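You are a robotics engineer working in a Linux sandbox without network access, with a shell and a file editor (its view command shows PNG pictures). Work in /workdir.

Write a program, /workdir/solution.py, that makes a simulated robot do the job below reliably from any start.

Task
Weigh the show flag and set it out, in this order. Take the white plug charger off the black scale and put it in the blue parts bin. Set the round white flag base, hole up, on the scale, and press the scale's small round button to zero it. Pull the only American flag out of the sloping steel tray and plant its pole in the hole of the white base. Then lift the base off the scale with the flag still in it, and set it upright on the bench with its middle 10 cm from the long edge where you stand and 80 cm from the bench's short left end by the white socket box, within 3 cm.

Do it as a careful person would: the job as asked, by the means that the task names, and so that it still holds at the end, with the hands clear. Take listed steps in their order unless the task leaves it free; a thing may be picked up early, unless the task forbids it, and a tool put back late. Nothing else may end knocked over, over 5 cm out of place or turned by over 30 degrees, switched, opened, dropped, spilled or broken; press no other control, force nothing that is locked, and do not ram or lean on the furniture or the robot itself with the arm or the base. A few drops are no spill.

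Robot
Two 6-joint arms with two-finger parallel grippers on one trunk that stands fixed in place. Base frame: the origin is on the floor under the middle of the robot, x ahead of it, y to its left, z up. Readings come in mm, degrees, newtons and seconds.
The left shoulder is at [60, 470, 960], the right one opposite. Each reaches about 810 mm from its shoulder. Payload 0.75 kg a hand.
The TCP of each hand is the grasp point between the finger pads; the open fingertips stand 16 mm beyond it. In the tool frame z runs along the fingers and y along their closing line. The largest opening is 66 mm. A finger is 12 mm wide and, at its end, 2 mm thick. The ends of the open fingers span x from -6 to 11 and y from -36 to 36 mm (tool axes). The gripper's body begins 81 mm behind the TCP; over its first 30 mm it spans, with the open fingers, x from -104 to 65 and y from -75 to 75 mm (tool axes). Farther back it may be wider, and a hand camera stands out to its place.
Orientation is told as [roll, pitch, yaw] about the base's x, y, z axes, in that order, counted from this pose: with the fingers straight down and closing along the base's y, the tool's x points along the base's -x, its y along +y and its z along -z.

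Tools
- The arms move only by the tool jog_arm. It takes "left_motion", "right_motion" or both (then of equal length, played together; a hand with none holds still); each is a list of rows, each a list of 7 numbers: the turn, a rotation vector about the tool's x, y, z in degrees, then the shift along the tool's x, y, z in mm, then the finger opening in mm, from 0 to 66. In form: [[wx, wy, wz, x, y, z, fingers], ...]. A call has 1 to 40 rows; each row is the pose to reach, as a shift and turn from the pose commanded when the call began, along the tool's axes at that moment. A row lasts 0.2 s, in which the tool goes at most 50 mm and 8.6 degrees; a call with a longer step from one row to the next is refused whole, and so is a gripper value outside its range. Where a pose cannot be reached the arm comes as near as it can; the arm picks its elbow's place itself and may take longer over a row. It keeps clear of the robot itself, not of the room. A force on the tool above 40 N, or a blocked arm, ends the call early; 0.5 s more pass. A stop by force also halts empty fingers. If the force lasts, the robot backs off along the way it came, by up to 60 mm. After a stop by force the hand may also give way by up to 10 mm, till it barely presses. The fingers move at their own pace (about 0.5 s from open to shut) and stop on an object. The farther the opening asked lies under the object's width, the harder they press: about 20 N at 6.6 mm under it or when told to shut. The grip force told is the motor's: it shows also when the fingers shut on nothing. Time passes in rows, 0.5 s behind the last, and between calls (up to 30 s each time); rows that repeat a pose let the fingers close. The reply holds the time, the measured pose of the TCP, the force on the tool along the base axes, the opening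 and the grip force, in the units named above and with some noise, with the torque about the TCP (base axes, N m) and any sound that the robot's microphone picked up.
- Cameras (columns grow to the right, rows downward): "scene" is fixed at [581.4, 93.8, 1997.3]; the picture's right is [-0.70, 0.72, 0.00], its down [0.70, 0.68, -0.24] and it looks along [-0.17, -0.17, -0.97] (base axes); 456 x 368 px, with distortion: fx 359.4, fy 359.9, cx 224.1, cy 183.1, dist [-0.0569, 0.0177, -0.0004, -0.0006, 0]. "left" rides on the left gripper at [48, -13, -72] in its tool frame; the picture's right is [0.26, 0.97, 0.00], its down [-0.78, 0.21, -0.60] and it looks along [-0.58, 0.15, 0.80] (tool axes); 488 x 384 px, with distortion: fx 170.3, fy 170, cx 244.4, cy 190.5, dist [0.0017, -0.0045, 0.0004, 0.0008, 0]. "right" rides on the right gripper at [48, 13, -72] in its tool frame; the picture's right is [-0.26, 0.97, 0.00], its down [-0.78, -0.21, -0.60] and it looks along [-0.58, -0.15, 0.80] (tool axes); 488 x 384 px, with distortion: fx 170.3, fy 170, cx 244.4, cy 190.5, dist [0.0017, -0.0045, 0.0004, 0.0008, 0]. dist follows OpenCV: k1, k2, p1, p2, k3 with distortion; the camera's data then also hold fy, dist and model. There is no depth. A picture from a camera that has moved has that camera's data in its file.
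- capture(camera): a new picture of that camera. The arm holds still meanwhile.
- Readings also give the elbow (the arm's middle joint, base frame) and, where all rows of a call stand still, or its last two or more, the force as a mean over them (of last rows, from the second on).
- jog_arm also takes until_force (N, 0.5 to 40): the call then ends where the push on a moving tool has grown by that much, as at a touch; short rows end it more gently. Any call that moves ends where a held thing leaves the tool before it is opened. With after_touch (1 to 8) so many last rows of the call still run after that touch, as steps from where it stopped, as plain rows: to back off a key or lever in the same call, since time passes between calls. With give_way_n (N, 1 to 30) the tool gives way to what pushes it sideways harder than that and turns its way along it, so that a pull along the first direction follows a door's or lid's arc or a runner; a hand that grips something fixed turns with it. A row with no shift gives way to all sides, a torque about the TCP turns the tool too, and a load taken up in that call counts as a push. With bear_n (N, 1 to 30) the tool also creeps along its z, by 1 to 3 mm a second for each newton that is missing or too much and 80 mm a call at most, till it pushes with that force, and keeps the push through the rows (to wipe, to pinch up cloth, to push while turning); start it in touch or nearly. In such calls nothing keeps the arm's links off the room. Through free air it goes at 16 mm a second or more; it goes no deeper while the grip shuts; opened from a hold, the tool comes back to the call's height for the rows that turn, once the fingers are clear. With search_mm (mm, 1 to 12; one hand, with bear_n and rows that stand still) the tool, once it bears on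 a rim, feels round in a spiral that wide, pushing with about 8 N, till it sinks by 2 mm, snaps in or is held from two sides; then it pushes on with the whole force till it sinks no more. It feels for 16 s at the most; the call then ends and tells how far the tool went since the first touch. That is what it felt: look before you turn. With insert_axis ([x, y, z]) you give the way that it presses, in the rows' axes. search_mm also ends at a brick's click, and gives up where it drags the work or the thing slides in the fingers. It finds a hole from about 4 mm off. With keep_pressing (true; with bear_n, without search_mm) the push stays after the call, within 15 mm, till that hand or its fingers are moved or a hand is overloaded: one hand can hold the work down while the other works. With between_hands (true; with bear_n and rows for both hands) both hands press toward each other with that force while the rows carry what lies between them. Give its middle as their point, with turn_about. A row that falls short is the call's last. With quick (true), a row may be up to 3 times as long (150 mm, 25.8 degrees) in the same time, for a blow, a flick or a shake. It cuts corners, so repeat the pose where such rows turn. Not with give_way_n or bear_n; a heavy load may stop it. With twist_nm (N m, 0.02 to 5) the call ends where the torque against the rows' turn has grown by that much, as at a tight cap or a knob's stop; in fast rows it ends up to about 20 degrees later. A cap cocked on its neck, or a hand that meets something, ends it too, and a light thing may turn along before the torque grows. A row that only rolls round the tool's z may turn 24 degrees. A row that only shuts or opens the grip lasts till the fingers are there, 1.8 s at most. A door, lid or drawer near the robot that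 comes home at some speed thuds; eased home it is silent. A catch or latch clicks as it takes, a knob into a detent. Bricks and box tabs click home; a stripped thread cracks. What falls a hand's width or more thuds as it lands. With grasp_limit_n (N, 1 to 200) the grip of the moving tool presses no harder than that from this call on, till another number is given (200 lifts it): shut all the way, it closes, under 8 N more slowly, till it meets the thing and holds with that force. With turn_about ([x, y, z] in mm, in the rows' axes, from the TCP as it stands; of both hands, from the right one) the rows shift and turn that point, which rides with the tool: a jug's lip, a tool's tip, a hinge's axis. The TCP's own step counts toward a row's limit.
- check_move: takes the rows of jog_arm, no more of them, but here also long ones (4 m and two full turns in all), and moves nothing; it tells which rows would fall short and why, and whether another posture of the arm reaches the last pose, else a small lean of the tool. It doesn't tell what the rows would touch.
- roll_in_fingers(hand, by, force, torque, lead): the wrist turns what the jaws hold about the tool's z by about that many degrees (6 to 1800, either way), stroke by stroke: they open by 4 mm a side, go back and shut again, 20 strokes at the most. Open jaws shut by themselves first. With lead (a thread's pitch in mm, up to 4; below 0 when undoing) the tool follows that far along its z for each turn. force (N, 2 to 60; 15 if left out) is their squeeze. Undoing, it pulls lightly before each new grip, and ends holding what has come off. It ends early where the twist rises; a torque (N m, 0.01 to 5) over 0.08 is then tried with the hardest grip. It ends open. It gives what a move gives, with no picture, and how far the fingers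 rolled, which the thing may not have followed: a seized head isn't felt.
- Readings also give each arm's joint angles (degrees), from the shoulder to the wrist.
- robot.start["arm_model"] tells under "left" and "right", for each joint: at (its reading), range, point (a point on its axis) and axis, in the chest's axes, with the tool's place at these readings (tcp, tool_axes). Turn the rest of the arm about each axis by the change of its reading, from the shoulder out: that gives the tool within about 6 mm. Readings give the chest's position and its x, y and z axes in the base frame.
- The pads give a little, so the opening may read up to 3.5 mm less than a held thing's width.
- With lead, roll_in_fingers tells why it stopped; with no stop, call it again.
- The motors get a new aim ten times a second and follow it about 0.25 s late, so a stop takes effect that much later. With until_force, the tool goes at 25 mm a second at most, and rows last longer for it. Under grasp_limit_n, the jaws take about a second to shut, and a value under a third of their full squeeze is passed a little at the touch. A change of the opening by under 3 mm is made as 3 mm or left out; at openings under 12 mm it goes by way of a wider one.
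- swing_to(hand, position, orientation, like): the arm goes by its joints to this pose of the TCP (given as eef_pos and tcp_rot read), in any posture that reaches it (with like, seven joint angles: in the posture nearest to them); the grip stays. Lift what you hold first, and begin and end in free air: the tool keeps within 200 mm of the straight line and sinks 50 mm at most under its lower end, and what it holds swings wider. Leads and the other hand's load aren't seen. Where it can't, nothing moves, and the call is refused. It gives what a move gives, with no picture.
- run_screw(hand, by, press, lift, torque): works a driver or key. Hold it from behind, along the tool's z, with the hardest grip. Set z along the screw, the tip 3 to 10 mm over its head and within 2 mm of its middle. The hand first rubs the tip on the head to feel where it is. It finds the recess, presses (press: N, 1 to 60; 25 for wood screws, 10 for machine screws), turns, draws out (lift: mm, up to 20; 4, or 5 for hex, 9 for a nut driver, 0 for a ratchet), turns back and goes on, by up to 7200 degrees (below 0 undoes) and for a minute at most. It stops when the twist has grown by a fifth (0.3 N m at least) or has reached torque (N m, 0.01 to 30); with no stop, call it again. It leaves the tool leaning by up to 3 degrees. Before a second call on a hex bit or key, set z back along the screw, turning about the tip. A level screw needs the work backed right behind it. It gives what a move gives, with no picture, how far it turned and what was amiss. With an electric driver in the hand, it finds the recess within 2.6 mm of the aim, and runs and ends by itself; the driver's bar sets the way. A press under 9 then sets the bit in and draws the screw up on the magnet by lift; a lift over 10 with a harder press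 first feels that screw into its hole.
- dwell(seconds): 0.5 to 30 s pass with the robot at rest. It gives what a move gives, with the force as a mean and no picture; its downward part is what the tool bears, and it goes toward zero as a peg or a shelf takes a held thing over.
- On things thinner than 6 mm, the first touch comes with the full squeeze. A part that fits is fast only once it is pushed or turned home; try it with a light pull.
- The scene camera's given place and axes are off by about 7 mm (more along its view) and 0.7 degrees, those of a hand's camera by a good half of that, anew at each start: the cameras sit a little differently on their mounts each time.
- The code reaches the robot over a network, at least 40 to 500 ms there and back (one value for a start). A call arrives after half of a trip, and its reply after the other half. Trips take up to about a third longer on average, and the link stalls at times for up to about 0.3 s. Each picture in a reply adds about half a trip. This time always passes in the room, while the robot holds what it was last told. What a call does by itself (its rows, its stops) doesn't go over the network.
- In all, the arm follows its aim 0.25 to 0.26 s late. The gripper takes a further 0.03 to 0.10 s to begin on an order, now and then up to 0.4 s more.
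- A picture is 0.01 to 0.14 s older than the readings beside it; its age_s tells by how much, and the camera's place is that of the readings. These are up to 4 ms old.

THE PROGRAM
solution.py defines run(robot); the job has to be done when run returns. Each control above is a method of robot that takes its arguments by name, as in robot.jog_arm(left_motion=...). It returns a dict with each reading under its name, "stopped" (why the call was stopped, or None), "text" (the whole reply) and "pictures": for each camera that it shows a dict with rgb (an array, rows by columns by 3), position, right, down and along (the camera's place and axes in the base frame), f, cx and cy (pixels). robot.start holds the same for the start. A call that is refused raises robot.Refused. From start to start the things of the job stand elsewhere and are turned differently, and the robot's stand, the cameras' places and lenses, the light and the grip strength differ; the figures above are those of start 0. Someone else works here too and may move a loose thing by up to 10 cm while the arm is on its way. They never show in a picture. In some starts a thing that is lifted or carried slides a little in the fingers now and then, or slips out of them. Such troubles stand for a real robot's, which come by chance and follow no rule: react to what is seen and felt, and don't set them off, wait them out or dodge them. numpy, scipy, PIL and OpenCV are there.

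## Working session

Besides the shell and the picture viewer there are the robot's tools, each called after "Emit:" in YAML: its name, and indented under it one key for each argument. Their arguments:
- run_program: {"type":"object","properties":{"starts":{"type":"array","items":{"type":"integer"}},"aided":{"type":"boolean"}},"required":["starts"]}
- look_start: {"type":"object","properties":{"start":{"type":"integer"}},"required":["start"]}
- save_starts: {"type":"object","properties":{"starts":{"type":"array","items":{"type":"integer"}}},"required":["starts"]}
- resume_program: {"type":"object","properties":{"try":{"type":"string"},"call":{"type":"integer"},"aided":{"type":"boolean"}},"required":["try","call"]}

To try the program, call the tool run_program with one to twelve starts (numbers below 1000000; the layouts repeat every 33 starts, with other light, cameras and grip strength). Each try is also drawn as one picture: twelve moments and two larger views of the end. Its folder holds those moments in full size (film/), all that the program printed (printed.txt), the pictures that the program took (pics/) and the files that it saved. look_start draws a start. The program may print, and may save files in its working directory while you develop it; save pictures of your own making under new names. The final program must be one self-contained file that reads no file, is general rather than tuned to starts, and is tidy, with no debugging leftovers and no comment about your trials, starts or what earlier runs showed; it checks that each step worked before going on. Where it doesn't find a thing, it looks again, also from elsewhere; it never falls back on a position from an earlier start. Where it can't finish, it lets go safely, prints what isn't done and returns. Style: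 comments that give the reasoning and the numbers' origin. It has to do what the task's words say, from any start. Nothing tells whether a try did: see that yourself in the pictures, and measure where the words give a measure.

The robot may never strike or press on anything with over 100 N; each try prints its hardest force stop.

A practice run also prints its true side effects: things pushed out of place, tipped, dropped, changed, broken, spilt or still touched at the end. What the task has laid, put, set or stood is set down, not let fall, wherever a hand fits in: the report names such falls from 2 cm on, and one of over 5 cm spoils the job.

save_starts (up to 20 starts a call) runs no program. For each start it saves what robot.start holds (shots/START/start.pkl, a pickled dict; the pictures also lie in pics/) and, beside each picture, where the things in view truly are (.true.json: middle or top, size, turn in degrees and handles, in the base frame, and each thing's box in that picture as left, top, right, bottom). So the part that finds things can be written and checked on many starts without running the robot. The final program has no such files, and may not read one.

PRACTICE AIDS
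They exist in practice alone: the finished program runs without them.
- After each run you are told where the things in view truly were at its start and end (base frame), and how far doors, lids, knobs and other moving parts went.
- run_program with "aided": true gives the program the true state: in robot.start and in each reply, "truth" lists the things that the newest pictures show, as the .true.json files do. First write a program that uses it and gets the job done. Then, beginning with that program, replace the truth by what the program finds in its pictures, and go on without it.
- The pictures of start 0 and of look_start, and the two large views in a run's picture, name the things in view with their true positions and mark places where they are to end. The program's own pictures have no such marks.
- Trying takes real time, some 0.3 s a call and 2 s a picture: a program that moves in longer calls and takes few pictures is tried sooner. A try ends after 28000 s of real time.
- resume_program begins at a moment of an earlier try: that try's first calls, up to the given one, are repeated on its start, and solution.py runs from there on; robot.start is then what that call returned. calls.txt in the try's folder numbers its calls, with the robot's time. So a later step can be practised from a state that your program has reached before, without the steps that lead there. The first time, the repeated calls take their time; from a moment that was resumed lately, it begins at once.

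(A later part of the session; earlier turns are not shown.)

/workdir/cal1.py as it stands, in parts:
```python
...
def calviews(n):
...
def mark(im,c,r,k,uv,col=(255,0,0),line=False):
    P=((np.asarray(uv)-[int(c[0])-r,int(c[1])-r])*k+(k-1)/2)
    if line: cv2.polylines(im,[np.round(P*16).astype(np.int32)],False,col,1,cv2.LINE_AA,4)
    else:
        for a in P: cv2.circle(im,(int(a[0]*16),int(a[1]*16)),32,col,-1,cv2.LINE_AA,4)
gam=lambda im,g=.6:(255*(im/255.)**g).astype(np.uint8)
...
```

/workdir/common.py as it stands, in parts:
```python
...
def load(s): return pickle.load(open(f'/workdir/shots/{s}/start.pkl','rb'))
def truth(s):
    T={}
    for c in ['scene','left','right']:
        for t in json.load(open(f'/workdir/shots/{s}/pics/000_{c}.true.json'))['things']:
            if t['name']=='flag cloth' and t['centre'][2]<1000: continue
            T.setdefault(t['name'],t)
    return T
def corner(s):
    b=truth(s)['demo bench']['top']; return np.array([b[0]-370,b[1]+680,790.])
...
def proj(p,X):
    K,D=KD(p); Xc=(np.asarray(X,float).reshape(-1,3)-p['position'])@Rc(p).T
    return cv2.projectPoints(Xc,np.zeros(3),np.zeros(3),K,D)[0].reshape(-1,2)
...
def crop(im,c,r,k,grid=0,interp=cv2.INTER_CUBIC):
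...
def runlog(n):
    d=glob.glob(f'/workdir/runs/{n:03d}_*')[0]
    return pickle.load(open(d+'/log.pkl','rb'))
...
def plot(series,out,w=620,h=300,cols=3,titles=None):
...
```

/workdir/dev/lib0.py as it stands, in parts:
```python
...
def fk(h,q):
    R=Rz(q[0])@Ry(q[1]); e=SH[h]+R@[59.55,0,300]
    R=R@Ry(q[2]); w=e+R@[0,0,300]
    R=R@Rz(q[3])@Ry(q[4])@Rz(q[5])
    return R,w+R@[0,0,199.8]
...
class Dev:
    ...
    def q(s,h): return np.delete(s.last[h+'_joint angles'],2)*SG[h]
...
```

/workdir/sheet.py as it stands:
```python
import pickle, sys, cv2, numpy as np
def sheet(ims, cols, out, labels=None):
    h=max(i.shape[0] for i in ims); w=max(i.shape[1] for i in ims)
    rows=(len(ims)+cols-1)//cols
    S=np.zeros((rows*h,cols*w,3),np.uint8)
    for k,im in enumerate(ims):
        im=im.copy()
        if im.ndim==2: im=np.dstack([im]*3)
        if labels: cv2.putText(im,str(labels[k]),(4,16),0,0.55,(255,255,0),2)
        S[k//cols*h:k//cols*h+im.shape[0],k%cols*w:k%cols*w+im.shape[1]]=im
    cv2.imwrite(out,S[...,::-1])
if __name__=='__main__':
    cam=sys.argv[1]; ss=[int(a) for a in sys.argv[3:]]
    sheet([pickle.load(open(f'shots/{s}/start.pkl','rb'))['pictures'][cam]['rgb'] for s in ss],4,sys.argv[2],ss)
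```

View /workdir/v/a.png

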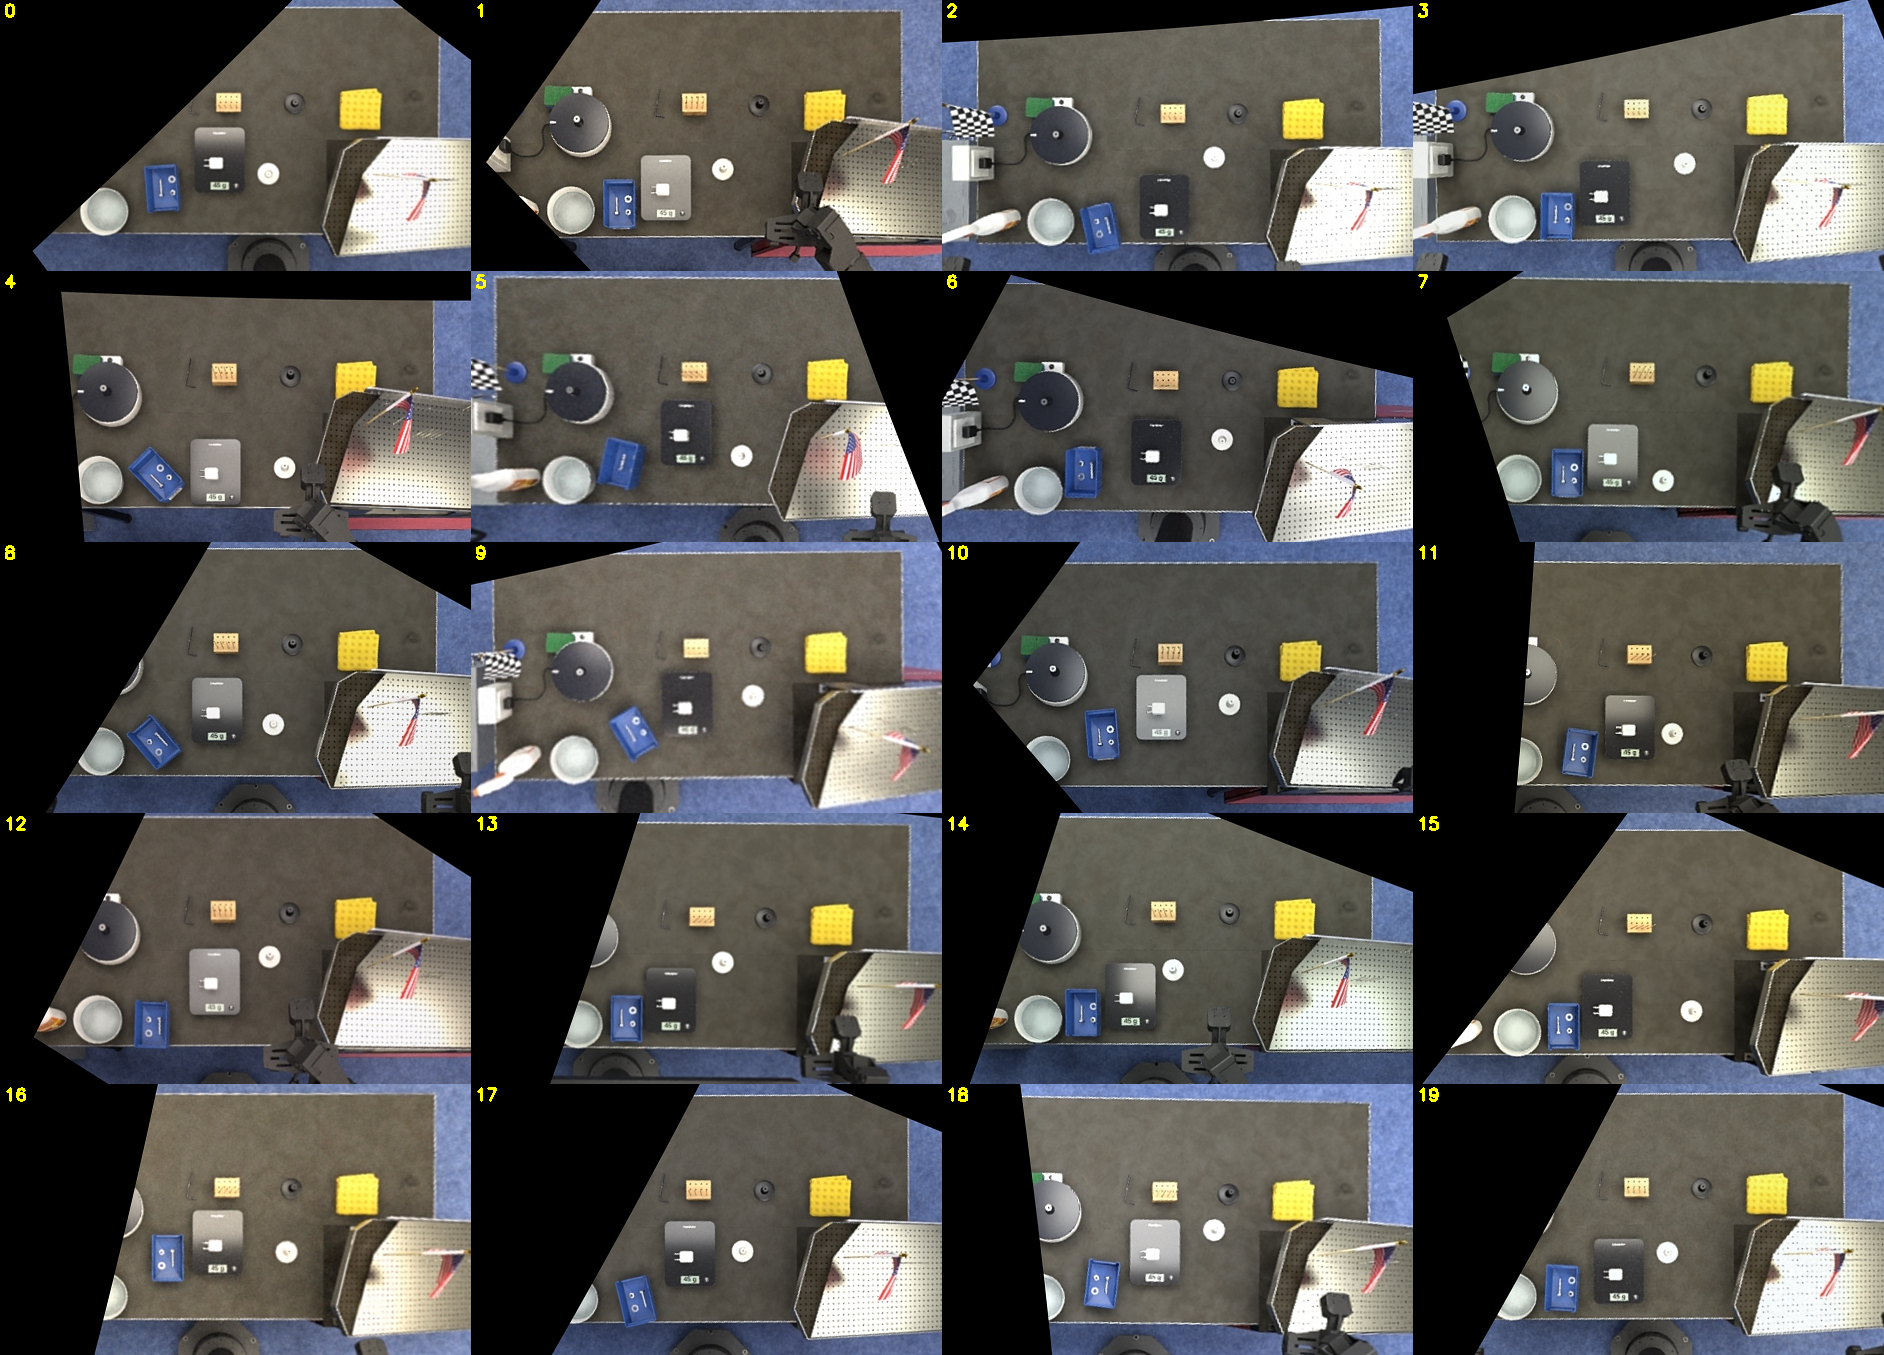

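```bash
cd /workdir && cat dev/e3.py; cat > /tmp/a.py <<'E'
import sys; sys.path.insert(0,'/workdir')
from cal1 import *
V=calviews(6)
sheet([gam(p['rgb']) for p in V.values()],4,'v/a.png',[f"{i} {p['h']}" for i,p in V.items()])
for s in range(33):
    T=truth(s); print(s,[ (T[n].get('tilt'),T[n].get('size')) for n in ('flag desk stand','plug charger','parts bin')][0], end='; ')
E
python /tmp/a.py
```

```text
def run(robot):
    d=Dev(robot)
    try:
        # side views of right gripper by the left camera
        d.go('right',tool(20,0,0),[300,-300,1200])
        d.go('right',tool(65,60,0),[330,-60,1000]); 
        d.go('left',tool(-60,0,0),[280,250,1150])
        d.go('left',tool(-60,20,0),[330,150,1050]); d.cap('left'); d.cap('scene')
        d.go('right',tool(40,60,0),[400,-130,1020]); 
        d.go('left',tool(-65,45,0),[300,10,1090]); d.cap('left'); d.cap('scene')
        d.grip('right',5); d.cap('left')
        d.go('left',tool(-75,45,0),[250,-30,1130]); d.cap('left')
        d.go('left',tool(-60,20,0),[330,150,1050]); d.grip('right',66)
        d.go('right',tool(45,60,0),[480,-50,900]); d.cap('left'); d.cap('scene')
        d.go('left',tool(-75,45,0),[250,0,1080]); d.cap('left')
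        d.go('left',tool(-60,20,0),[330,150,1050])
        d.go('right',tool(45,30,0),[400,-130,1100])
        d.go('right',tool(20,0,0),[300,-380,1200])
        # tray views
        for (az,t,ro,p) in [(0,0,0,[330,-470,1180]),(-20,10,0,[330,-620,1160]),(20,10,0,[380,-350,1180]),(0,55,0,[380,-450,1100]),(0,60,0,[400,-470,1060])]:
            d.go('right',tool(az,t,ro),p); d.cap('right')
        d.go('right',tool(0,30,0),[330,-470,1150])
        for (az,t,ro,p) in [(-60,40,0,[420,-130,1080]),(-60,50,0,[440,-130,960]),(-70,30,0,[300,-130,1100])]:
            d.go('left',tool(az,t,ro),p); d.cap('left')
        # small steps
        h='left'
        d.go(h,tool(-40,60,0),[508,66,950])
        d.go(h,tool(-40,60,0),[508,66,910])
        for k in range(3):
            r=d.call('dwell',seconds=3); print('dwell',r[h+'_eef_pos'],r[h+'_tcp_rot'],r[h+'_ft_force'])
        for ax in np.eye(3):
            for sg,n in((1,8),(-1,16),(1,8)):
                for k in range(n):
                    R,p=d.pose(h); d.line(h,R,p+ax*sg*1.5)
                    print(ax*sg,d.last[h+'_eef_pos'],d.q(h),d.last[h+'_ft_force'])
    finally:
        d.save()
0 (0, [72.0, 72.0, 32.0]); 1 (0, [72.0, 72.0, 32.0]); 2 (0, [72.0, 72.0, 32.0]); 3 (0, [72.0, 72.0, 32.0]); 4 (0, [72.0, 72.0, 32.0]); 5 (0, [72.0, 72.0, 32.0]); 6 (0, [72.0, 72.0, 32.0]); 7 (0, [72.0, 72.0, 32.0]); 8 (0, [72.0, 72.0, 32.0]); 9 (0, [72.0, 72.0, 32.0]); 10 (0, [72.0, 72.0, 32.0]); 11 (0, [72.0, 72.0, 32.0]); 12 (0, [72.0, 72.0, 32.0]); 13 (0, [72.0, 72.0, 32.0]); 14 (0, [72.0, 72.0, 32.0]); 15 (0, [72.0, 72.0, 32.0]); 16 (0, [72.0, 72.0, 32.0]); 17 (0, [72.0, 72.0, 32.0]); 18 (0, [72.0, 72.0, 32.0]); 19 (0, [72.0, 72.0, 32.0]); 20 (0, [72.0, 72.0, 32.0]); 21 (0, [72.0, 72.0, 32.0]); 22 (0, [72.0, 72.0, 32.0]); 23 (0, [72.0, 72.0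, 32.0]); 24 (0, [72.0, 72.0, 32.0]); 25 (0, [72.0, 72.0, 32.0]); 26 (0, [72.0, 72.0, 32.0]); 27 (0, [72.0, 72.0, 32.0]); 28 (0, [72.0, 72.0, 32.0]); 29 (0, [72.0, 72.0, 32.0]); 30 (0, [72.0, 72.0, 32.0]); 31 (0, [72.0, 72.0, 32.0]); 32 (0, [72.0, 72.0, 32.0]); 
```

View /workdir/v/a.png

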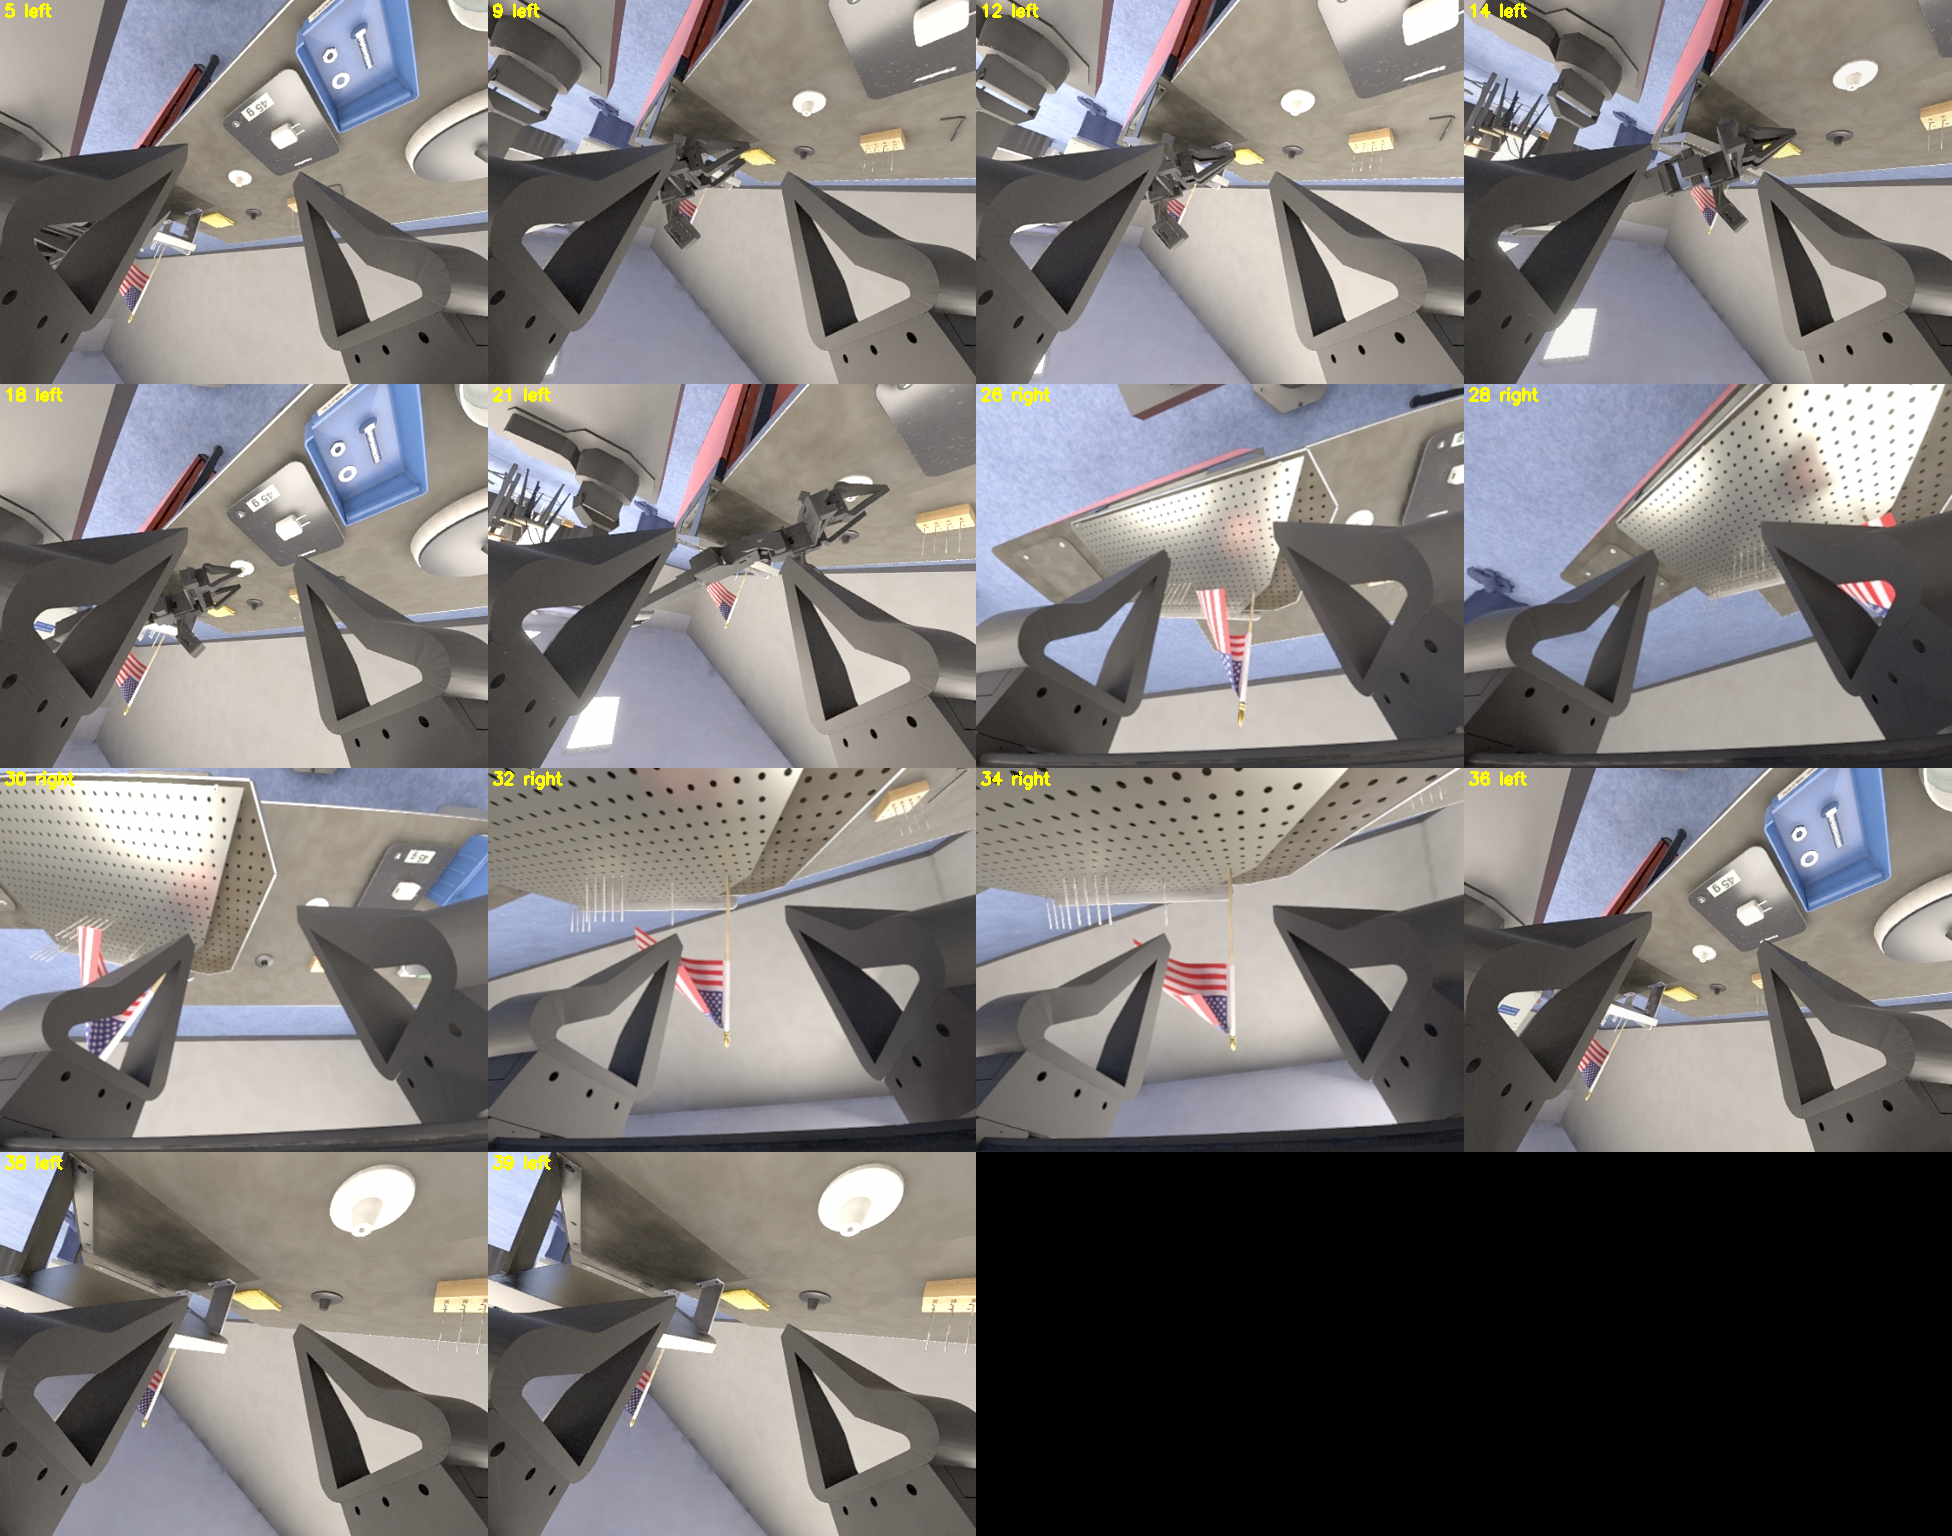

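```bash
cd /workdir && cat > /tmp/a.py <<'E'
import sys; sys.path.insert(0,'/workdir')
from cal1 import *
V=calviews(6)
p=V[36]; R,t=p['tool']
im=gam(p['rgb']); k=3
big=cv2.resize(im,None,fx=k,fy=k,interpolation=cv2.INTER_CUBIC)
def dr(P,col):
    uv=proj(p,np.array(P,float)@R.T+t)*k+(k-1)/2
    cv2.polylines(big,[np.round(uv*16).astype(np.int32)],False,col,1,cv2.LINE_AA,4)
    for a in uv: cv2.circle(big,tuple(map(int,a)),3,col,-1)
prof=[(16,2),(0,8),(-15,15),(-30,26),(-40,38),(-50,42),(-60,42)]
for sg in(1,-1):
    for xs,col in((lambda z:7+(16-z)*.17,(255,0,0)),(lambda z:-4-(16-z)*.17,(0,255,0))):
        dr([[xs(z),sg*33,z] for z,w in prof],col)
        dr([[xs(z),sg*(33+w),z] for z,w in prof],col)
p=V[21]; qt=p['qt']['right']; R,t=fk('right',qt)
c=proj(p,t-R[:,2]*50)[0]; cr=crop(gam(p['rgb']),c,60,9)
for sg in(1,-1):
    for xs,col in((lambda z:7+(16-z)*.17,(255,0,0)),(lambda z:-4-(16-z)*.17,(0,255,0))):
        for f in(0,1):
            mark(cr,c,60,9,proj(p,np.array([[xs(z),sg*(33+w*f),z] for z,w in prof])@R.T+t),col,True)
o=np.zeros((big.shape[0],big.shape[1]+cr.shape[1],3),np.uint8); o[:,:big.shape[1]]=big; o[:cr.shape[0],big.shape[1]:]=cr
cv2.imwrite('v/a.png',cv2.resize(o,None,fx=.75,fy=.75,interpolation=cv2.INTER_AREA)[...,::-1])
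E
python /tmp/a.py
```

```text
(no output)
```

View /workdir/v/a.png

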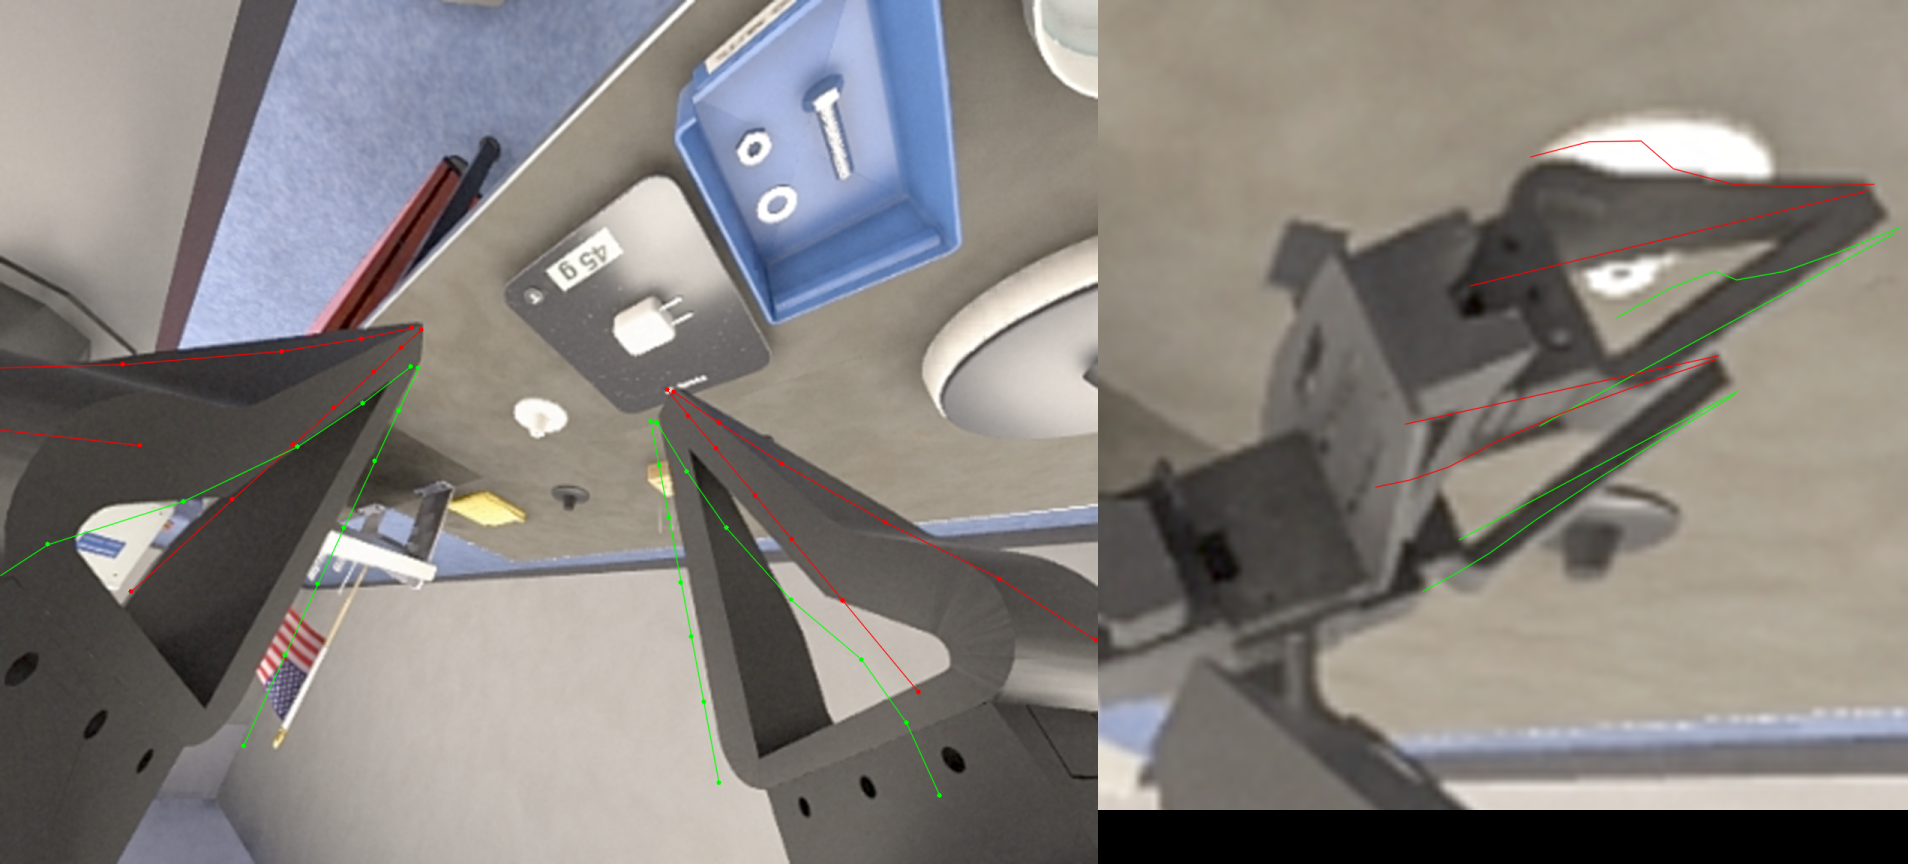

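```bash
cd /workdir && cat > /tmp/a.py <<'E'
import sys; sys.path.insert(0,'/workdir')
from cal1 import *
V=calviews(6)
p=V[36]; R,t=p['tool']
C=R.T@(p['position']-t); print(C)
def bp(uv,y):
    d=ray(p,np.array(uv,float)/2.25)@R; return (C+d*((y-C[1])/d[:,1])[:,None]).round(1)
print('inner +',bp([(672,390),(662,412),(725,760),(765,790),(985,690),(1015,645),(980,575),(840,525),(692,450),(758,757),(950,665)],33))
print('inner -',bp([(420,326),(422,360),(215,725),(190,745),(5,530),(60,420),(245,405),(205,705),(388,388)],-33))
for w in (6,10,14,18,22): print(w,bp([(832,724),(802,630),(740,520)],33+w).tolist(), bp([(880,510),(1098,600),(1030,550)],33+w).tolist())
for w in (10,14,18,22,26): print(w,bp([(125,595),(190,505)],-33-w).tolist(), bp([(250,342),(0,370)],-33-w).tolist())
E
python /tmp/a.py
```

```text
[ 51.16587485 -11.52939533 -74.06350677]
inner + [[  8.7  33.   12.8]
 [  2.1  33.   11.9]
 [-13.6  33.  -58.1]
 [ -6.8  33.  -62.6]
 [ 25.3  33.  -61.8]
 [ 29.7  33.  -60. ]
 [ 31.5  33.  -54.8]
 [ 23.7  33.  -43.2]
 [  6.3  33.   -8.9]
 [ -6.   33.  -59.4]
 [ 24.2  33.  -59.4]]
inner - [[  7.9 -33.   15.8]
 [ -4.2 -33.   20.6]
 [ -5.7 -33.  -60.9]
 [ -2.6 -33.  -63.3]
 [ 30.1 -33.  -62.7]
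 [ 33.6 -33.  -58.3]
 [ 25.9 -33.  -45.6]
 [ -0.8 -33.  -60.5]
 [  3.8 -33.   -7. ]]
6 [[2.7, 39.0, -57.6], [5.3, 39.0, -46.9], [4.1, 39.0, -25.5]] [[25.6, 39.0, -41.0], [34.3, 39.0, -57.9], [33.7, 39.0, -52.6]]
10 [[-1.1, 43.0, -56.3], [1.7, 43.0, -44.7], [0.4, 43.0, -21.6]] [[23.6, 43.0, -38.4], [32.9, 43.0, -56.6], [32.3, 43.0, -50.9]]
14 [[-4.9, 47.0, -55.0], [-1.9, 47.0, -42.5], [-3.4, 47.0, -17.8]] [[21.6, 47.0, -35.8], [31.6, 47.0, -55.3], [30.9, 47.0, -49.2]]
18 [[-8.8, 51.0, -53.6], [-5.6, 51.0, -40.4], [-7.1, 51.0, -13.9]] [[19.6, 51.0, -33.2], [30.2, 51.0, -54.1], [29.5, 51.0, -47.6]]
22 [[-12.6, 55.0, -52.3], [-9.2, 55.0, -38.2], [-10.8, 55.0, -10.1]] [[17.5, 55.0, -30.6], [28.9, 55.0, -52.8], [28.1, 55.0, -45.9]]
10 [[5.5, -43.0, -54.0], [7.9, -43.0, -44.3]] [[21.7, -43.0, -28.9], [30.7, -43.0, -52.4]]
14 [[-0.3, -47.0, -51.4], [2.5, -47.0, -40.5]] [[17.9, -47.0, -23.2], [28.1, -47.0, -49.7]]
18 [[-6.1, -51.0, -48.9], [-3.0, -51.0, -36.7]] [[14.2, -51.0, -17.5], [25.5, -51.0, -46.9]]
22 [[-11.9, -55.0, -46.3], [-8.5, -55.0, -32.9]] [[10.4, -55.0, -11.7], [22.9, -55.0, -44.2]]
26 [[-17.7, -59.0, -43.8], [-14.0, -59.0, -29.1]] [[6.6, -59.0, -6.0], [20.3, -59.0, -41.4]]
```

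```bash
cd /workdir
cat dev/e4.py; ls runs/007_start1; head -c 1500 runs/007_start1/printed.txt; head -20 runs/007_start1/calls.txt; python - <<'E'
import sys; sys.path.insert(0,'/workdir')
from common import *
L=runlog(7)
for n,k,r in L:
    if n=='swing_to': print(k, r['text'][:1500]); break
print([ (k) for k in L[5][2]])
print(L[5][2]['text'])
E
```

```text
def run(robot):
    d=Dev(robot)
    rec=[]
    try:
        h='left'
        d.go(h,tool(-30,10,0),[400,250,1150])
        for (R,p) in ((tool(-10,60,0),np.array([508,66,950.])),(tool(-55,60,0),np.array([600,20,950.]))):
            qc=ik(h,R,p,d.q(h))
            r=d.call('swing_to',hand=h,position=list(p),orientation=list(Rot.from_matrix(R@DOWN).as_euler('xyz',degrees=True)),like=list(np.insert(qc*SG[h],2,0)))
            print(r['text']); print(qc)
            def step(q,n=1):
                nonlocal qc
                R0,p0=fk(h,qc); R1,p1=fk(h,q)
                row=[*map(float,Rot.from_matrix(R0.T@R1).as_rotvec(degrees=True)),*map(float,R0.T@(p1-p0)),66]
                r=d.call('jog_arm',left_motion=[row]*n); qc=q.copy()
                rec.append((qc.copy(),d.q(h),ik(h,*d.pose(h),d.q(h)),r['t'],r[h+'_ft_force'],r[h+'_wrist_torque']))
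            for st,n in ((.25,10),(-.25,20),(.25,14),(.05,16),(-.25,14),(-.05,16),(.25,4)):
                for k in range(n): step(qc+st*np.array([1,-1,1,1,1,1]))
            d.go(h,tool(-30,30,0),[450,100,1100])
    finally:
        d.save(); pickle.dump(rec,open('rec.pkl','wb'))
calls.txt
film
film.png
log.pkl
pics
printed.txt
rec.pkl
solution.py
t: 4.6
left_eef_pos: [508.9, 68.1, 946.6]
left_tcp_rot: [0.5, -59.5, -9.8]
left_ft_force: [2.5, -3.2, 5.9]
left_wrist_torque: [0.19, 0.0, 0.38]
left_finger_gap: 66.0
left_gripper_force: 0.0
left_joint angles: [53.3, 30.2, 0.0, 87.9, -75.4, 38.3, 97.5]
left_elbow: [180.9, 308.0, 1188.9]
right_eef_pos: [273.3, -226.2, 1201.8]
right_tcp_rot: [-0.3, 0.2, 0.1]
right_ft_force: [-0.3, -0.6, -0.2]
right_wrist_torque: [-0.02, 0.11, 0.05]
right_finger_gap: 66.0
right_gripper_force: 0.0
right_joint angles: [48.9, 0.3, 0.0, 61.5, 0.0, 118.6, 48.7]
right_elbow: [100.0, -424.0, 1259.9]
chest position: [-0.1, 0.1, 959.8]
chest axes: [[1.0, 0.0, 0.0], [0.0, 1.0, 0.0], [0.0, 0.0, 1.0]]
[-53.41238382  29.81205708  88.17736915  76.19225164  37.79820441
 -98.03841279]
t: 83.1
left_eef_pos: [596.1, 19.9, 938.8]
left_tcp_rot: [-0.3, -58.7, -55.3]
left_ft_force: [-7.0, 4.4, 3.8]
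left_wrist_torque: [0.14, 0.24, -0.33]
left_finger_gap: 66.0
left_gripper_force: 0.1
left_joint angles: [35.1, 44.2, 0.0, 63.5, 49.9, 23.0, -58.5]
left_elbow: [266.1, 325.0, 1133.9]
right_eef_pos: [273.3, -226.0, 1201.9]
right_tcp_rot: [-0.3, 0.1, 0.1]
right_ft_force: [-0.2, -0.2, -0.4]
right_wrist_torque: [-0.01, 0.04, 0.02]
right_finger_gap: 66.0
right_gripper_force: 0.0
right_joint angles: [48.9, 0.3, 0.0, 61.5, -0.1, 118.6, 48.7]
right_elbow: [100.0, -424.0, 1259.9]
chest position: [-0.1, 0.1, 959.8]
chest axes: [[1.0, 0.0, 0.0], [0.0, 1.0, 0.0], [0.0, 0.0, 1.0]]
[-34.96876189  43.71895746  62.89275205 -50.27146966  22.1 2.4 s jog_arm
2 4.6 s swing_to
3 5.4 s jog_arm
4 6.2 s jog_arm
5 6.9 s jog_arm
6 7.7 s jog_arm
7 8.5 s jog_arm
8 9.3 s jog_arm
9 10.2 s jog_arm
10 10.9 s jog_arm
11 11.7 s jog_arm
12 12.6 s jog_arm
13 13.3 s jog_arm
14 14.1 s jog_arm
15 14.9 s jog_arm
16 15.7 s jog_arm
17 16.5 s jog_arm
18 17.2 s jog_arm
19 18.0 s jog_arm
20 18.8 s jog_arm
{'hand': 'left', 'position': [np.float64(508.0), np.float64(66.0), np.float64(950.0)], 'orientation': [np.float64(0.0), np.float64(-60.00000000000001), np.float64(-9.999999999999998)], 'like': [np.float64(53.412383815962656), np.float64(29.812057083111956), np.float64(0.0), np.float64(88.17736915038489), np.float64(-76.19225164452888), np.float64(37.79820440689662), np.float64(98.03841279249772)]} t: 4.6
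left_eef_pos: [508.9, 68.1, 946.6]
left_tcp_rot: [0.5, -59.5, -9.8]
left_ft_force: [2.5, -3.2, 5.9]
left_wrist_torque: [0.19, 0.0, 0.38]
left_finger_gap: 66.0
left_gripper_force: 0.0
left_joint angles: [53.3, 30.2, 0.0, 87.9, -75.4, 38.3, 97.5]
left_elbow: [180.9, 308.0, 1188.9]
right_eef_pos: [273.3, -226.2, 1201.8]
right_tcp_rot: [-0.3, 0.2, 0.1]
right_ft_force: [-0.3, -0.6, -0.2]
right_wrist_torque: [-0.02, 0.11, 0.05]
right_finger_gap: 66.0
right_gripper_force: 0.0
right_joint angles: [48.9, 0.3, 0.0, 61.5, 0.0, 118.6, 48.7]
right_elbow: [100.0, -424.0, 1259.9]
chest position: [-0.1, 0.1, 959.8]
chest axes: [[1.0, 0.0, 0.0], [0.0, 1.0, 0.0], [0.0, 0.0, 1.0]]
['stopped', 'text', 't', 'left_eef_pos', 'left_tcp_rot', 'left_ft_force', 'left_wrist_torque', 'left_finger_gap', 'left_gripper_force', 'left_joint angles', 'left_elbow', 'right_eef_pos', 'right_tcp_rot', 'right_ft_force', 'right_wrist_torque', 'right_finger_gap', 'right_gripper_force', 'right_joint angles', 'right_elbow', "left joints allow a turn about the tool's z of", 'chest position', 'chest axes', 'pictures']
t: 6.9
left_eef_pos: [511.1, 74.2, 941.8]
left_tcp_rot: [3.1, -59.3, -12.2]
left_ft_force: [5.7, -8.4, 1.2]
left_wrist_torque: [-0.23, 0.15, -0.24]
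left_finger_gap: 66.0
left_gripper_force: 0.1
left_joint angles: [52.8, 30.2, 0.0, 88.8, -76.3, 38.1, 97.3]
left_elbow: [182.0, 309.1, 1188.9]
right_eef_pos: [273.3, -226.2, 1201.9]
right_tcp_rot: [-0.3, 0.2, 0.1]
right_ft_force: [-0.2, -0.3, 0.9]
right_wrist_torque: [-0.02, 0.11, 0.08]
right_finger_gap: 66.0
right_gripper_force: 0.0
right_joint angles: [48.9, 0.3, 0.0, 61.5, 0.0, 118.6, 48.7]
right_elbow: [100.0, -424.0, 1259.9]
left joints allow a turn about the tool's z of: [270.0, -70.0]
chest position: [-0.1, 0.1, 959.8]
chest axes: [[1.0, 0.0, 0.0], [0.0, 1.0, 0.0], [0.0, 0.0, 1.0]]
```

```bash
cd /workdir && cat > /tmp/a.py <<'E'
import sys; sys.path.insert(0,'/workdir')
from common import *
rec=pickle.load(open('runs/007_start1/rec.pkl','rb'))
qc=np.array([r[0] for r in rec]); q=np.array([r[2] for r in rec]); n=len(rec)//2
S=[]
for a in (0,n):
    for j in range(6):
        m=np.mean(q[a:a+n,j]-qc[a:a+n,j]); S.append([qc[a:a+n,j],q[a:a+n,j]])
plot(S,'v/a.png',titles=[f'J{j%6+1}' for j in range(12)])
E
python /tmp/a.py
```

```text
(no output)
```

View /workdir/v/a.png

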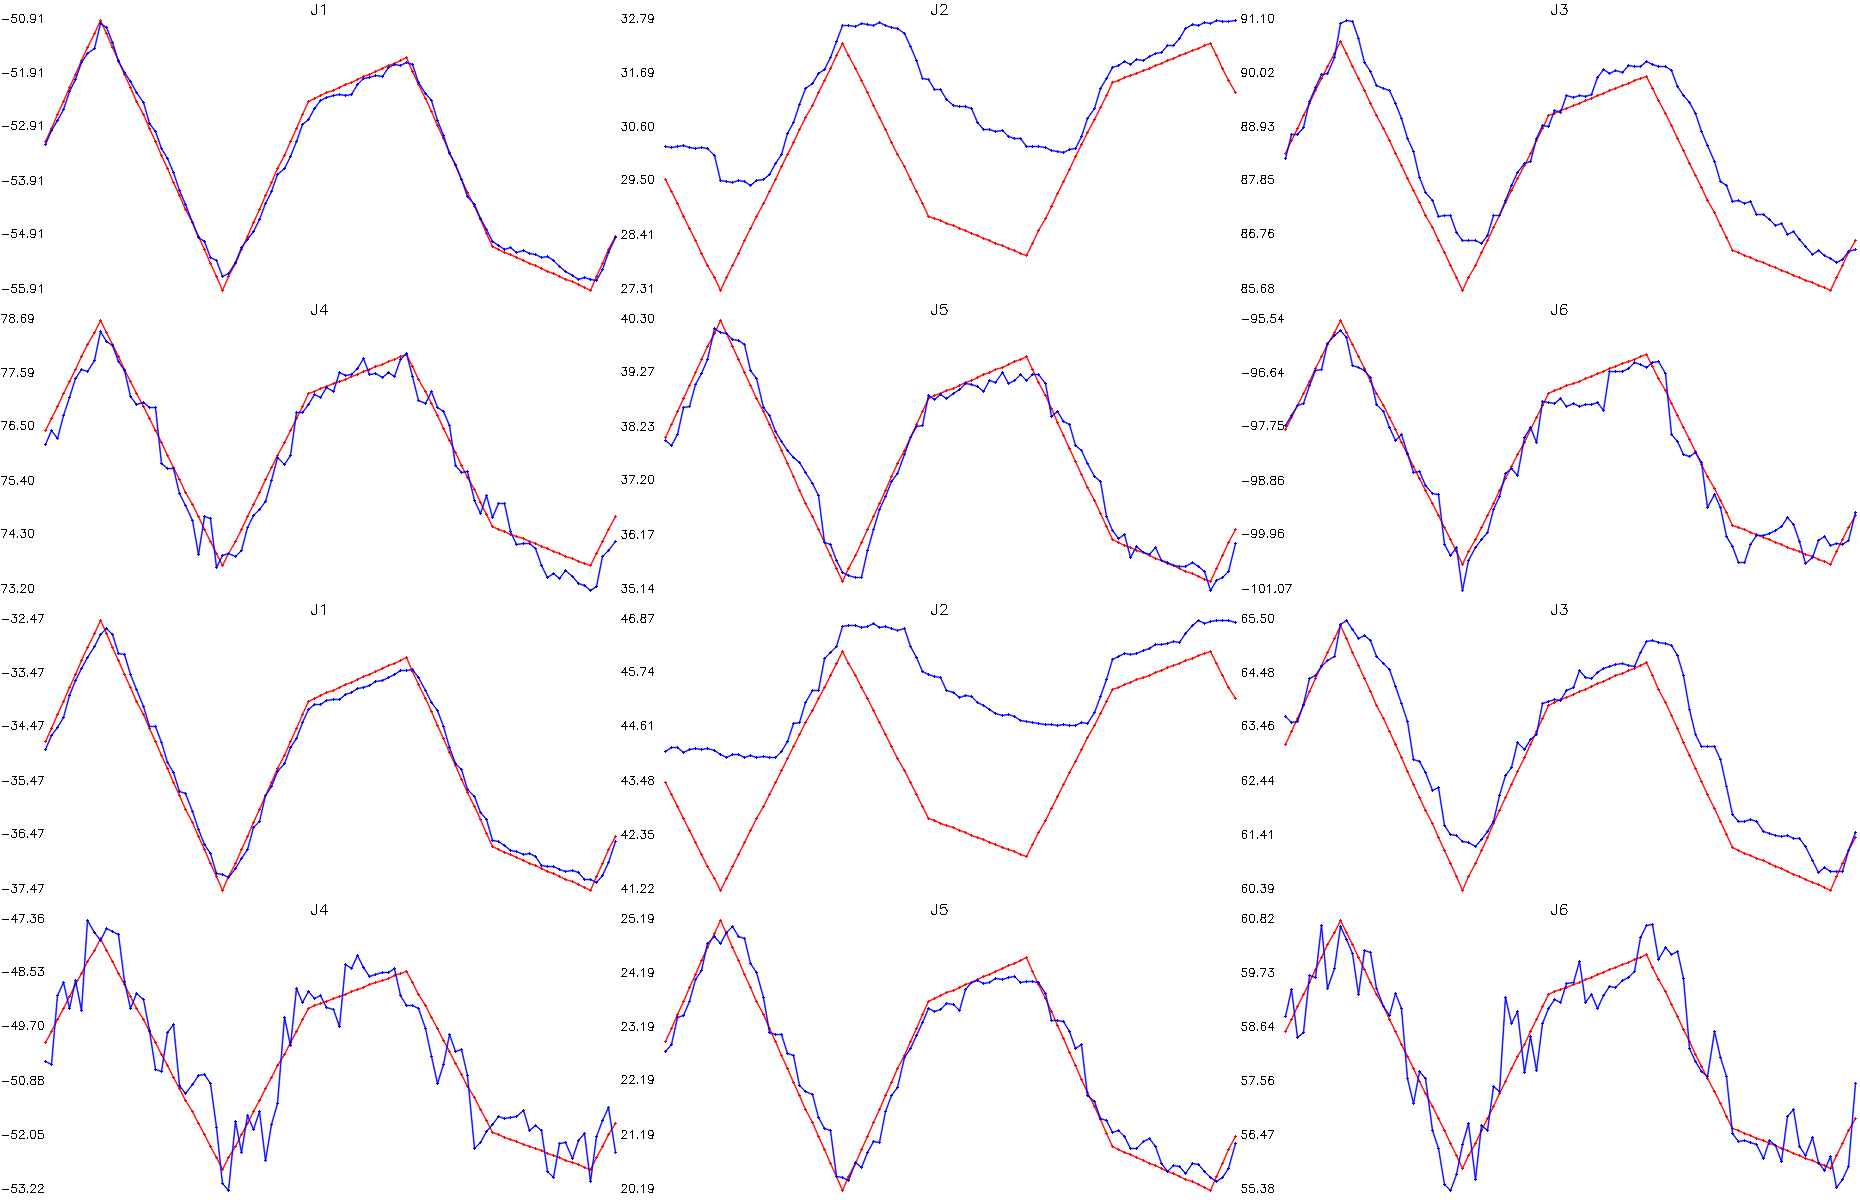

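```bash
cd /workdir && cat > /tmp/a.py <<'E'
import sys; sys.path.insert(0,'/workdir')
from cal1 import *
V=calviews(6); c=corner(1)+[-5,5,0]
def bp(p,uv,z=790):
    d=ray(p,uv); return (p['position']+d*((z-p['position'][2])/d[:,2])[:,None]-c).round()
ims=[]
for i,cc in ((38,(120,100)),(21,(215,130)),(14,(215,130))):
    p=V[i]; ims.append(crop(gam(p['rgb'],.5),cc,125 if i==38 else 62,3 if i==38 else 6,20))
sheet(ims,3,'v/a.png')
print(bp(V[38],[(92,105),(85,5),(232,130),(212,132),(195,140),(262,122)]))
E
python /tmp/a.py
```

```text
[[  -12. -1540.     0.]
 [  -14. -1029.     0.]
 [  296. -1106.     0.]
 [  283. -1195.     0.]
 [  305. -1361.     0.]
 [  292.  -988.     0.]]
```

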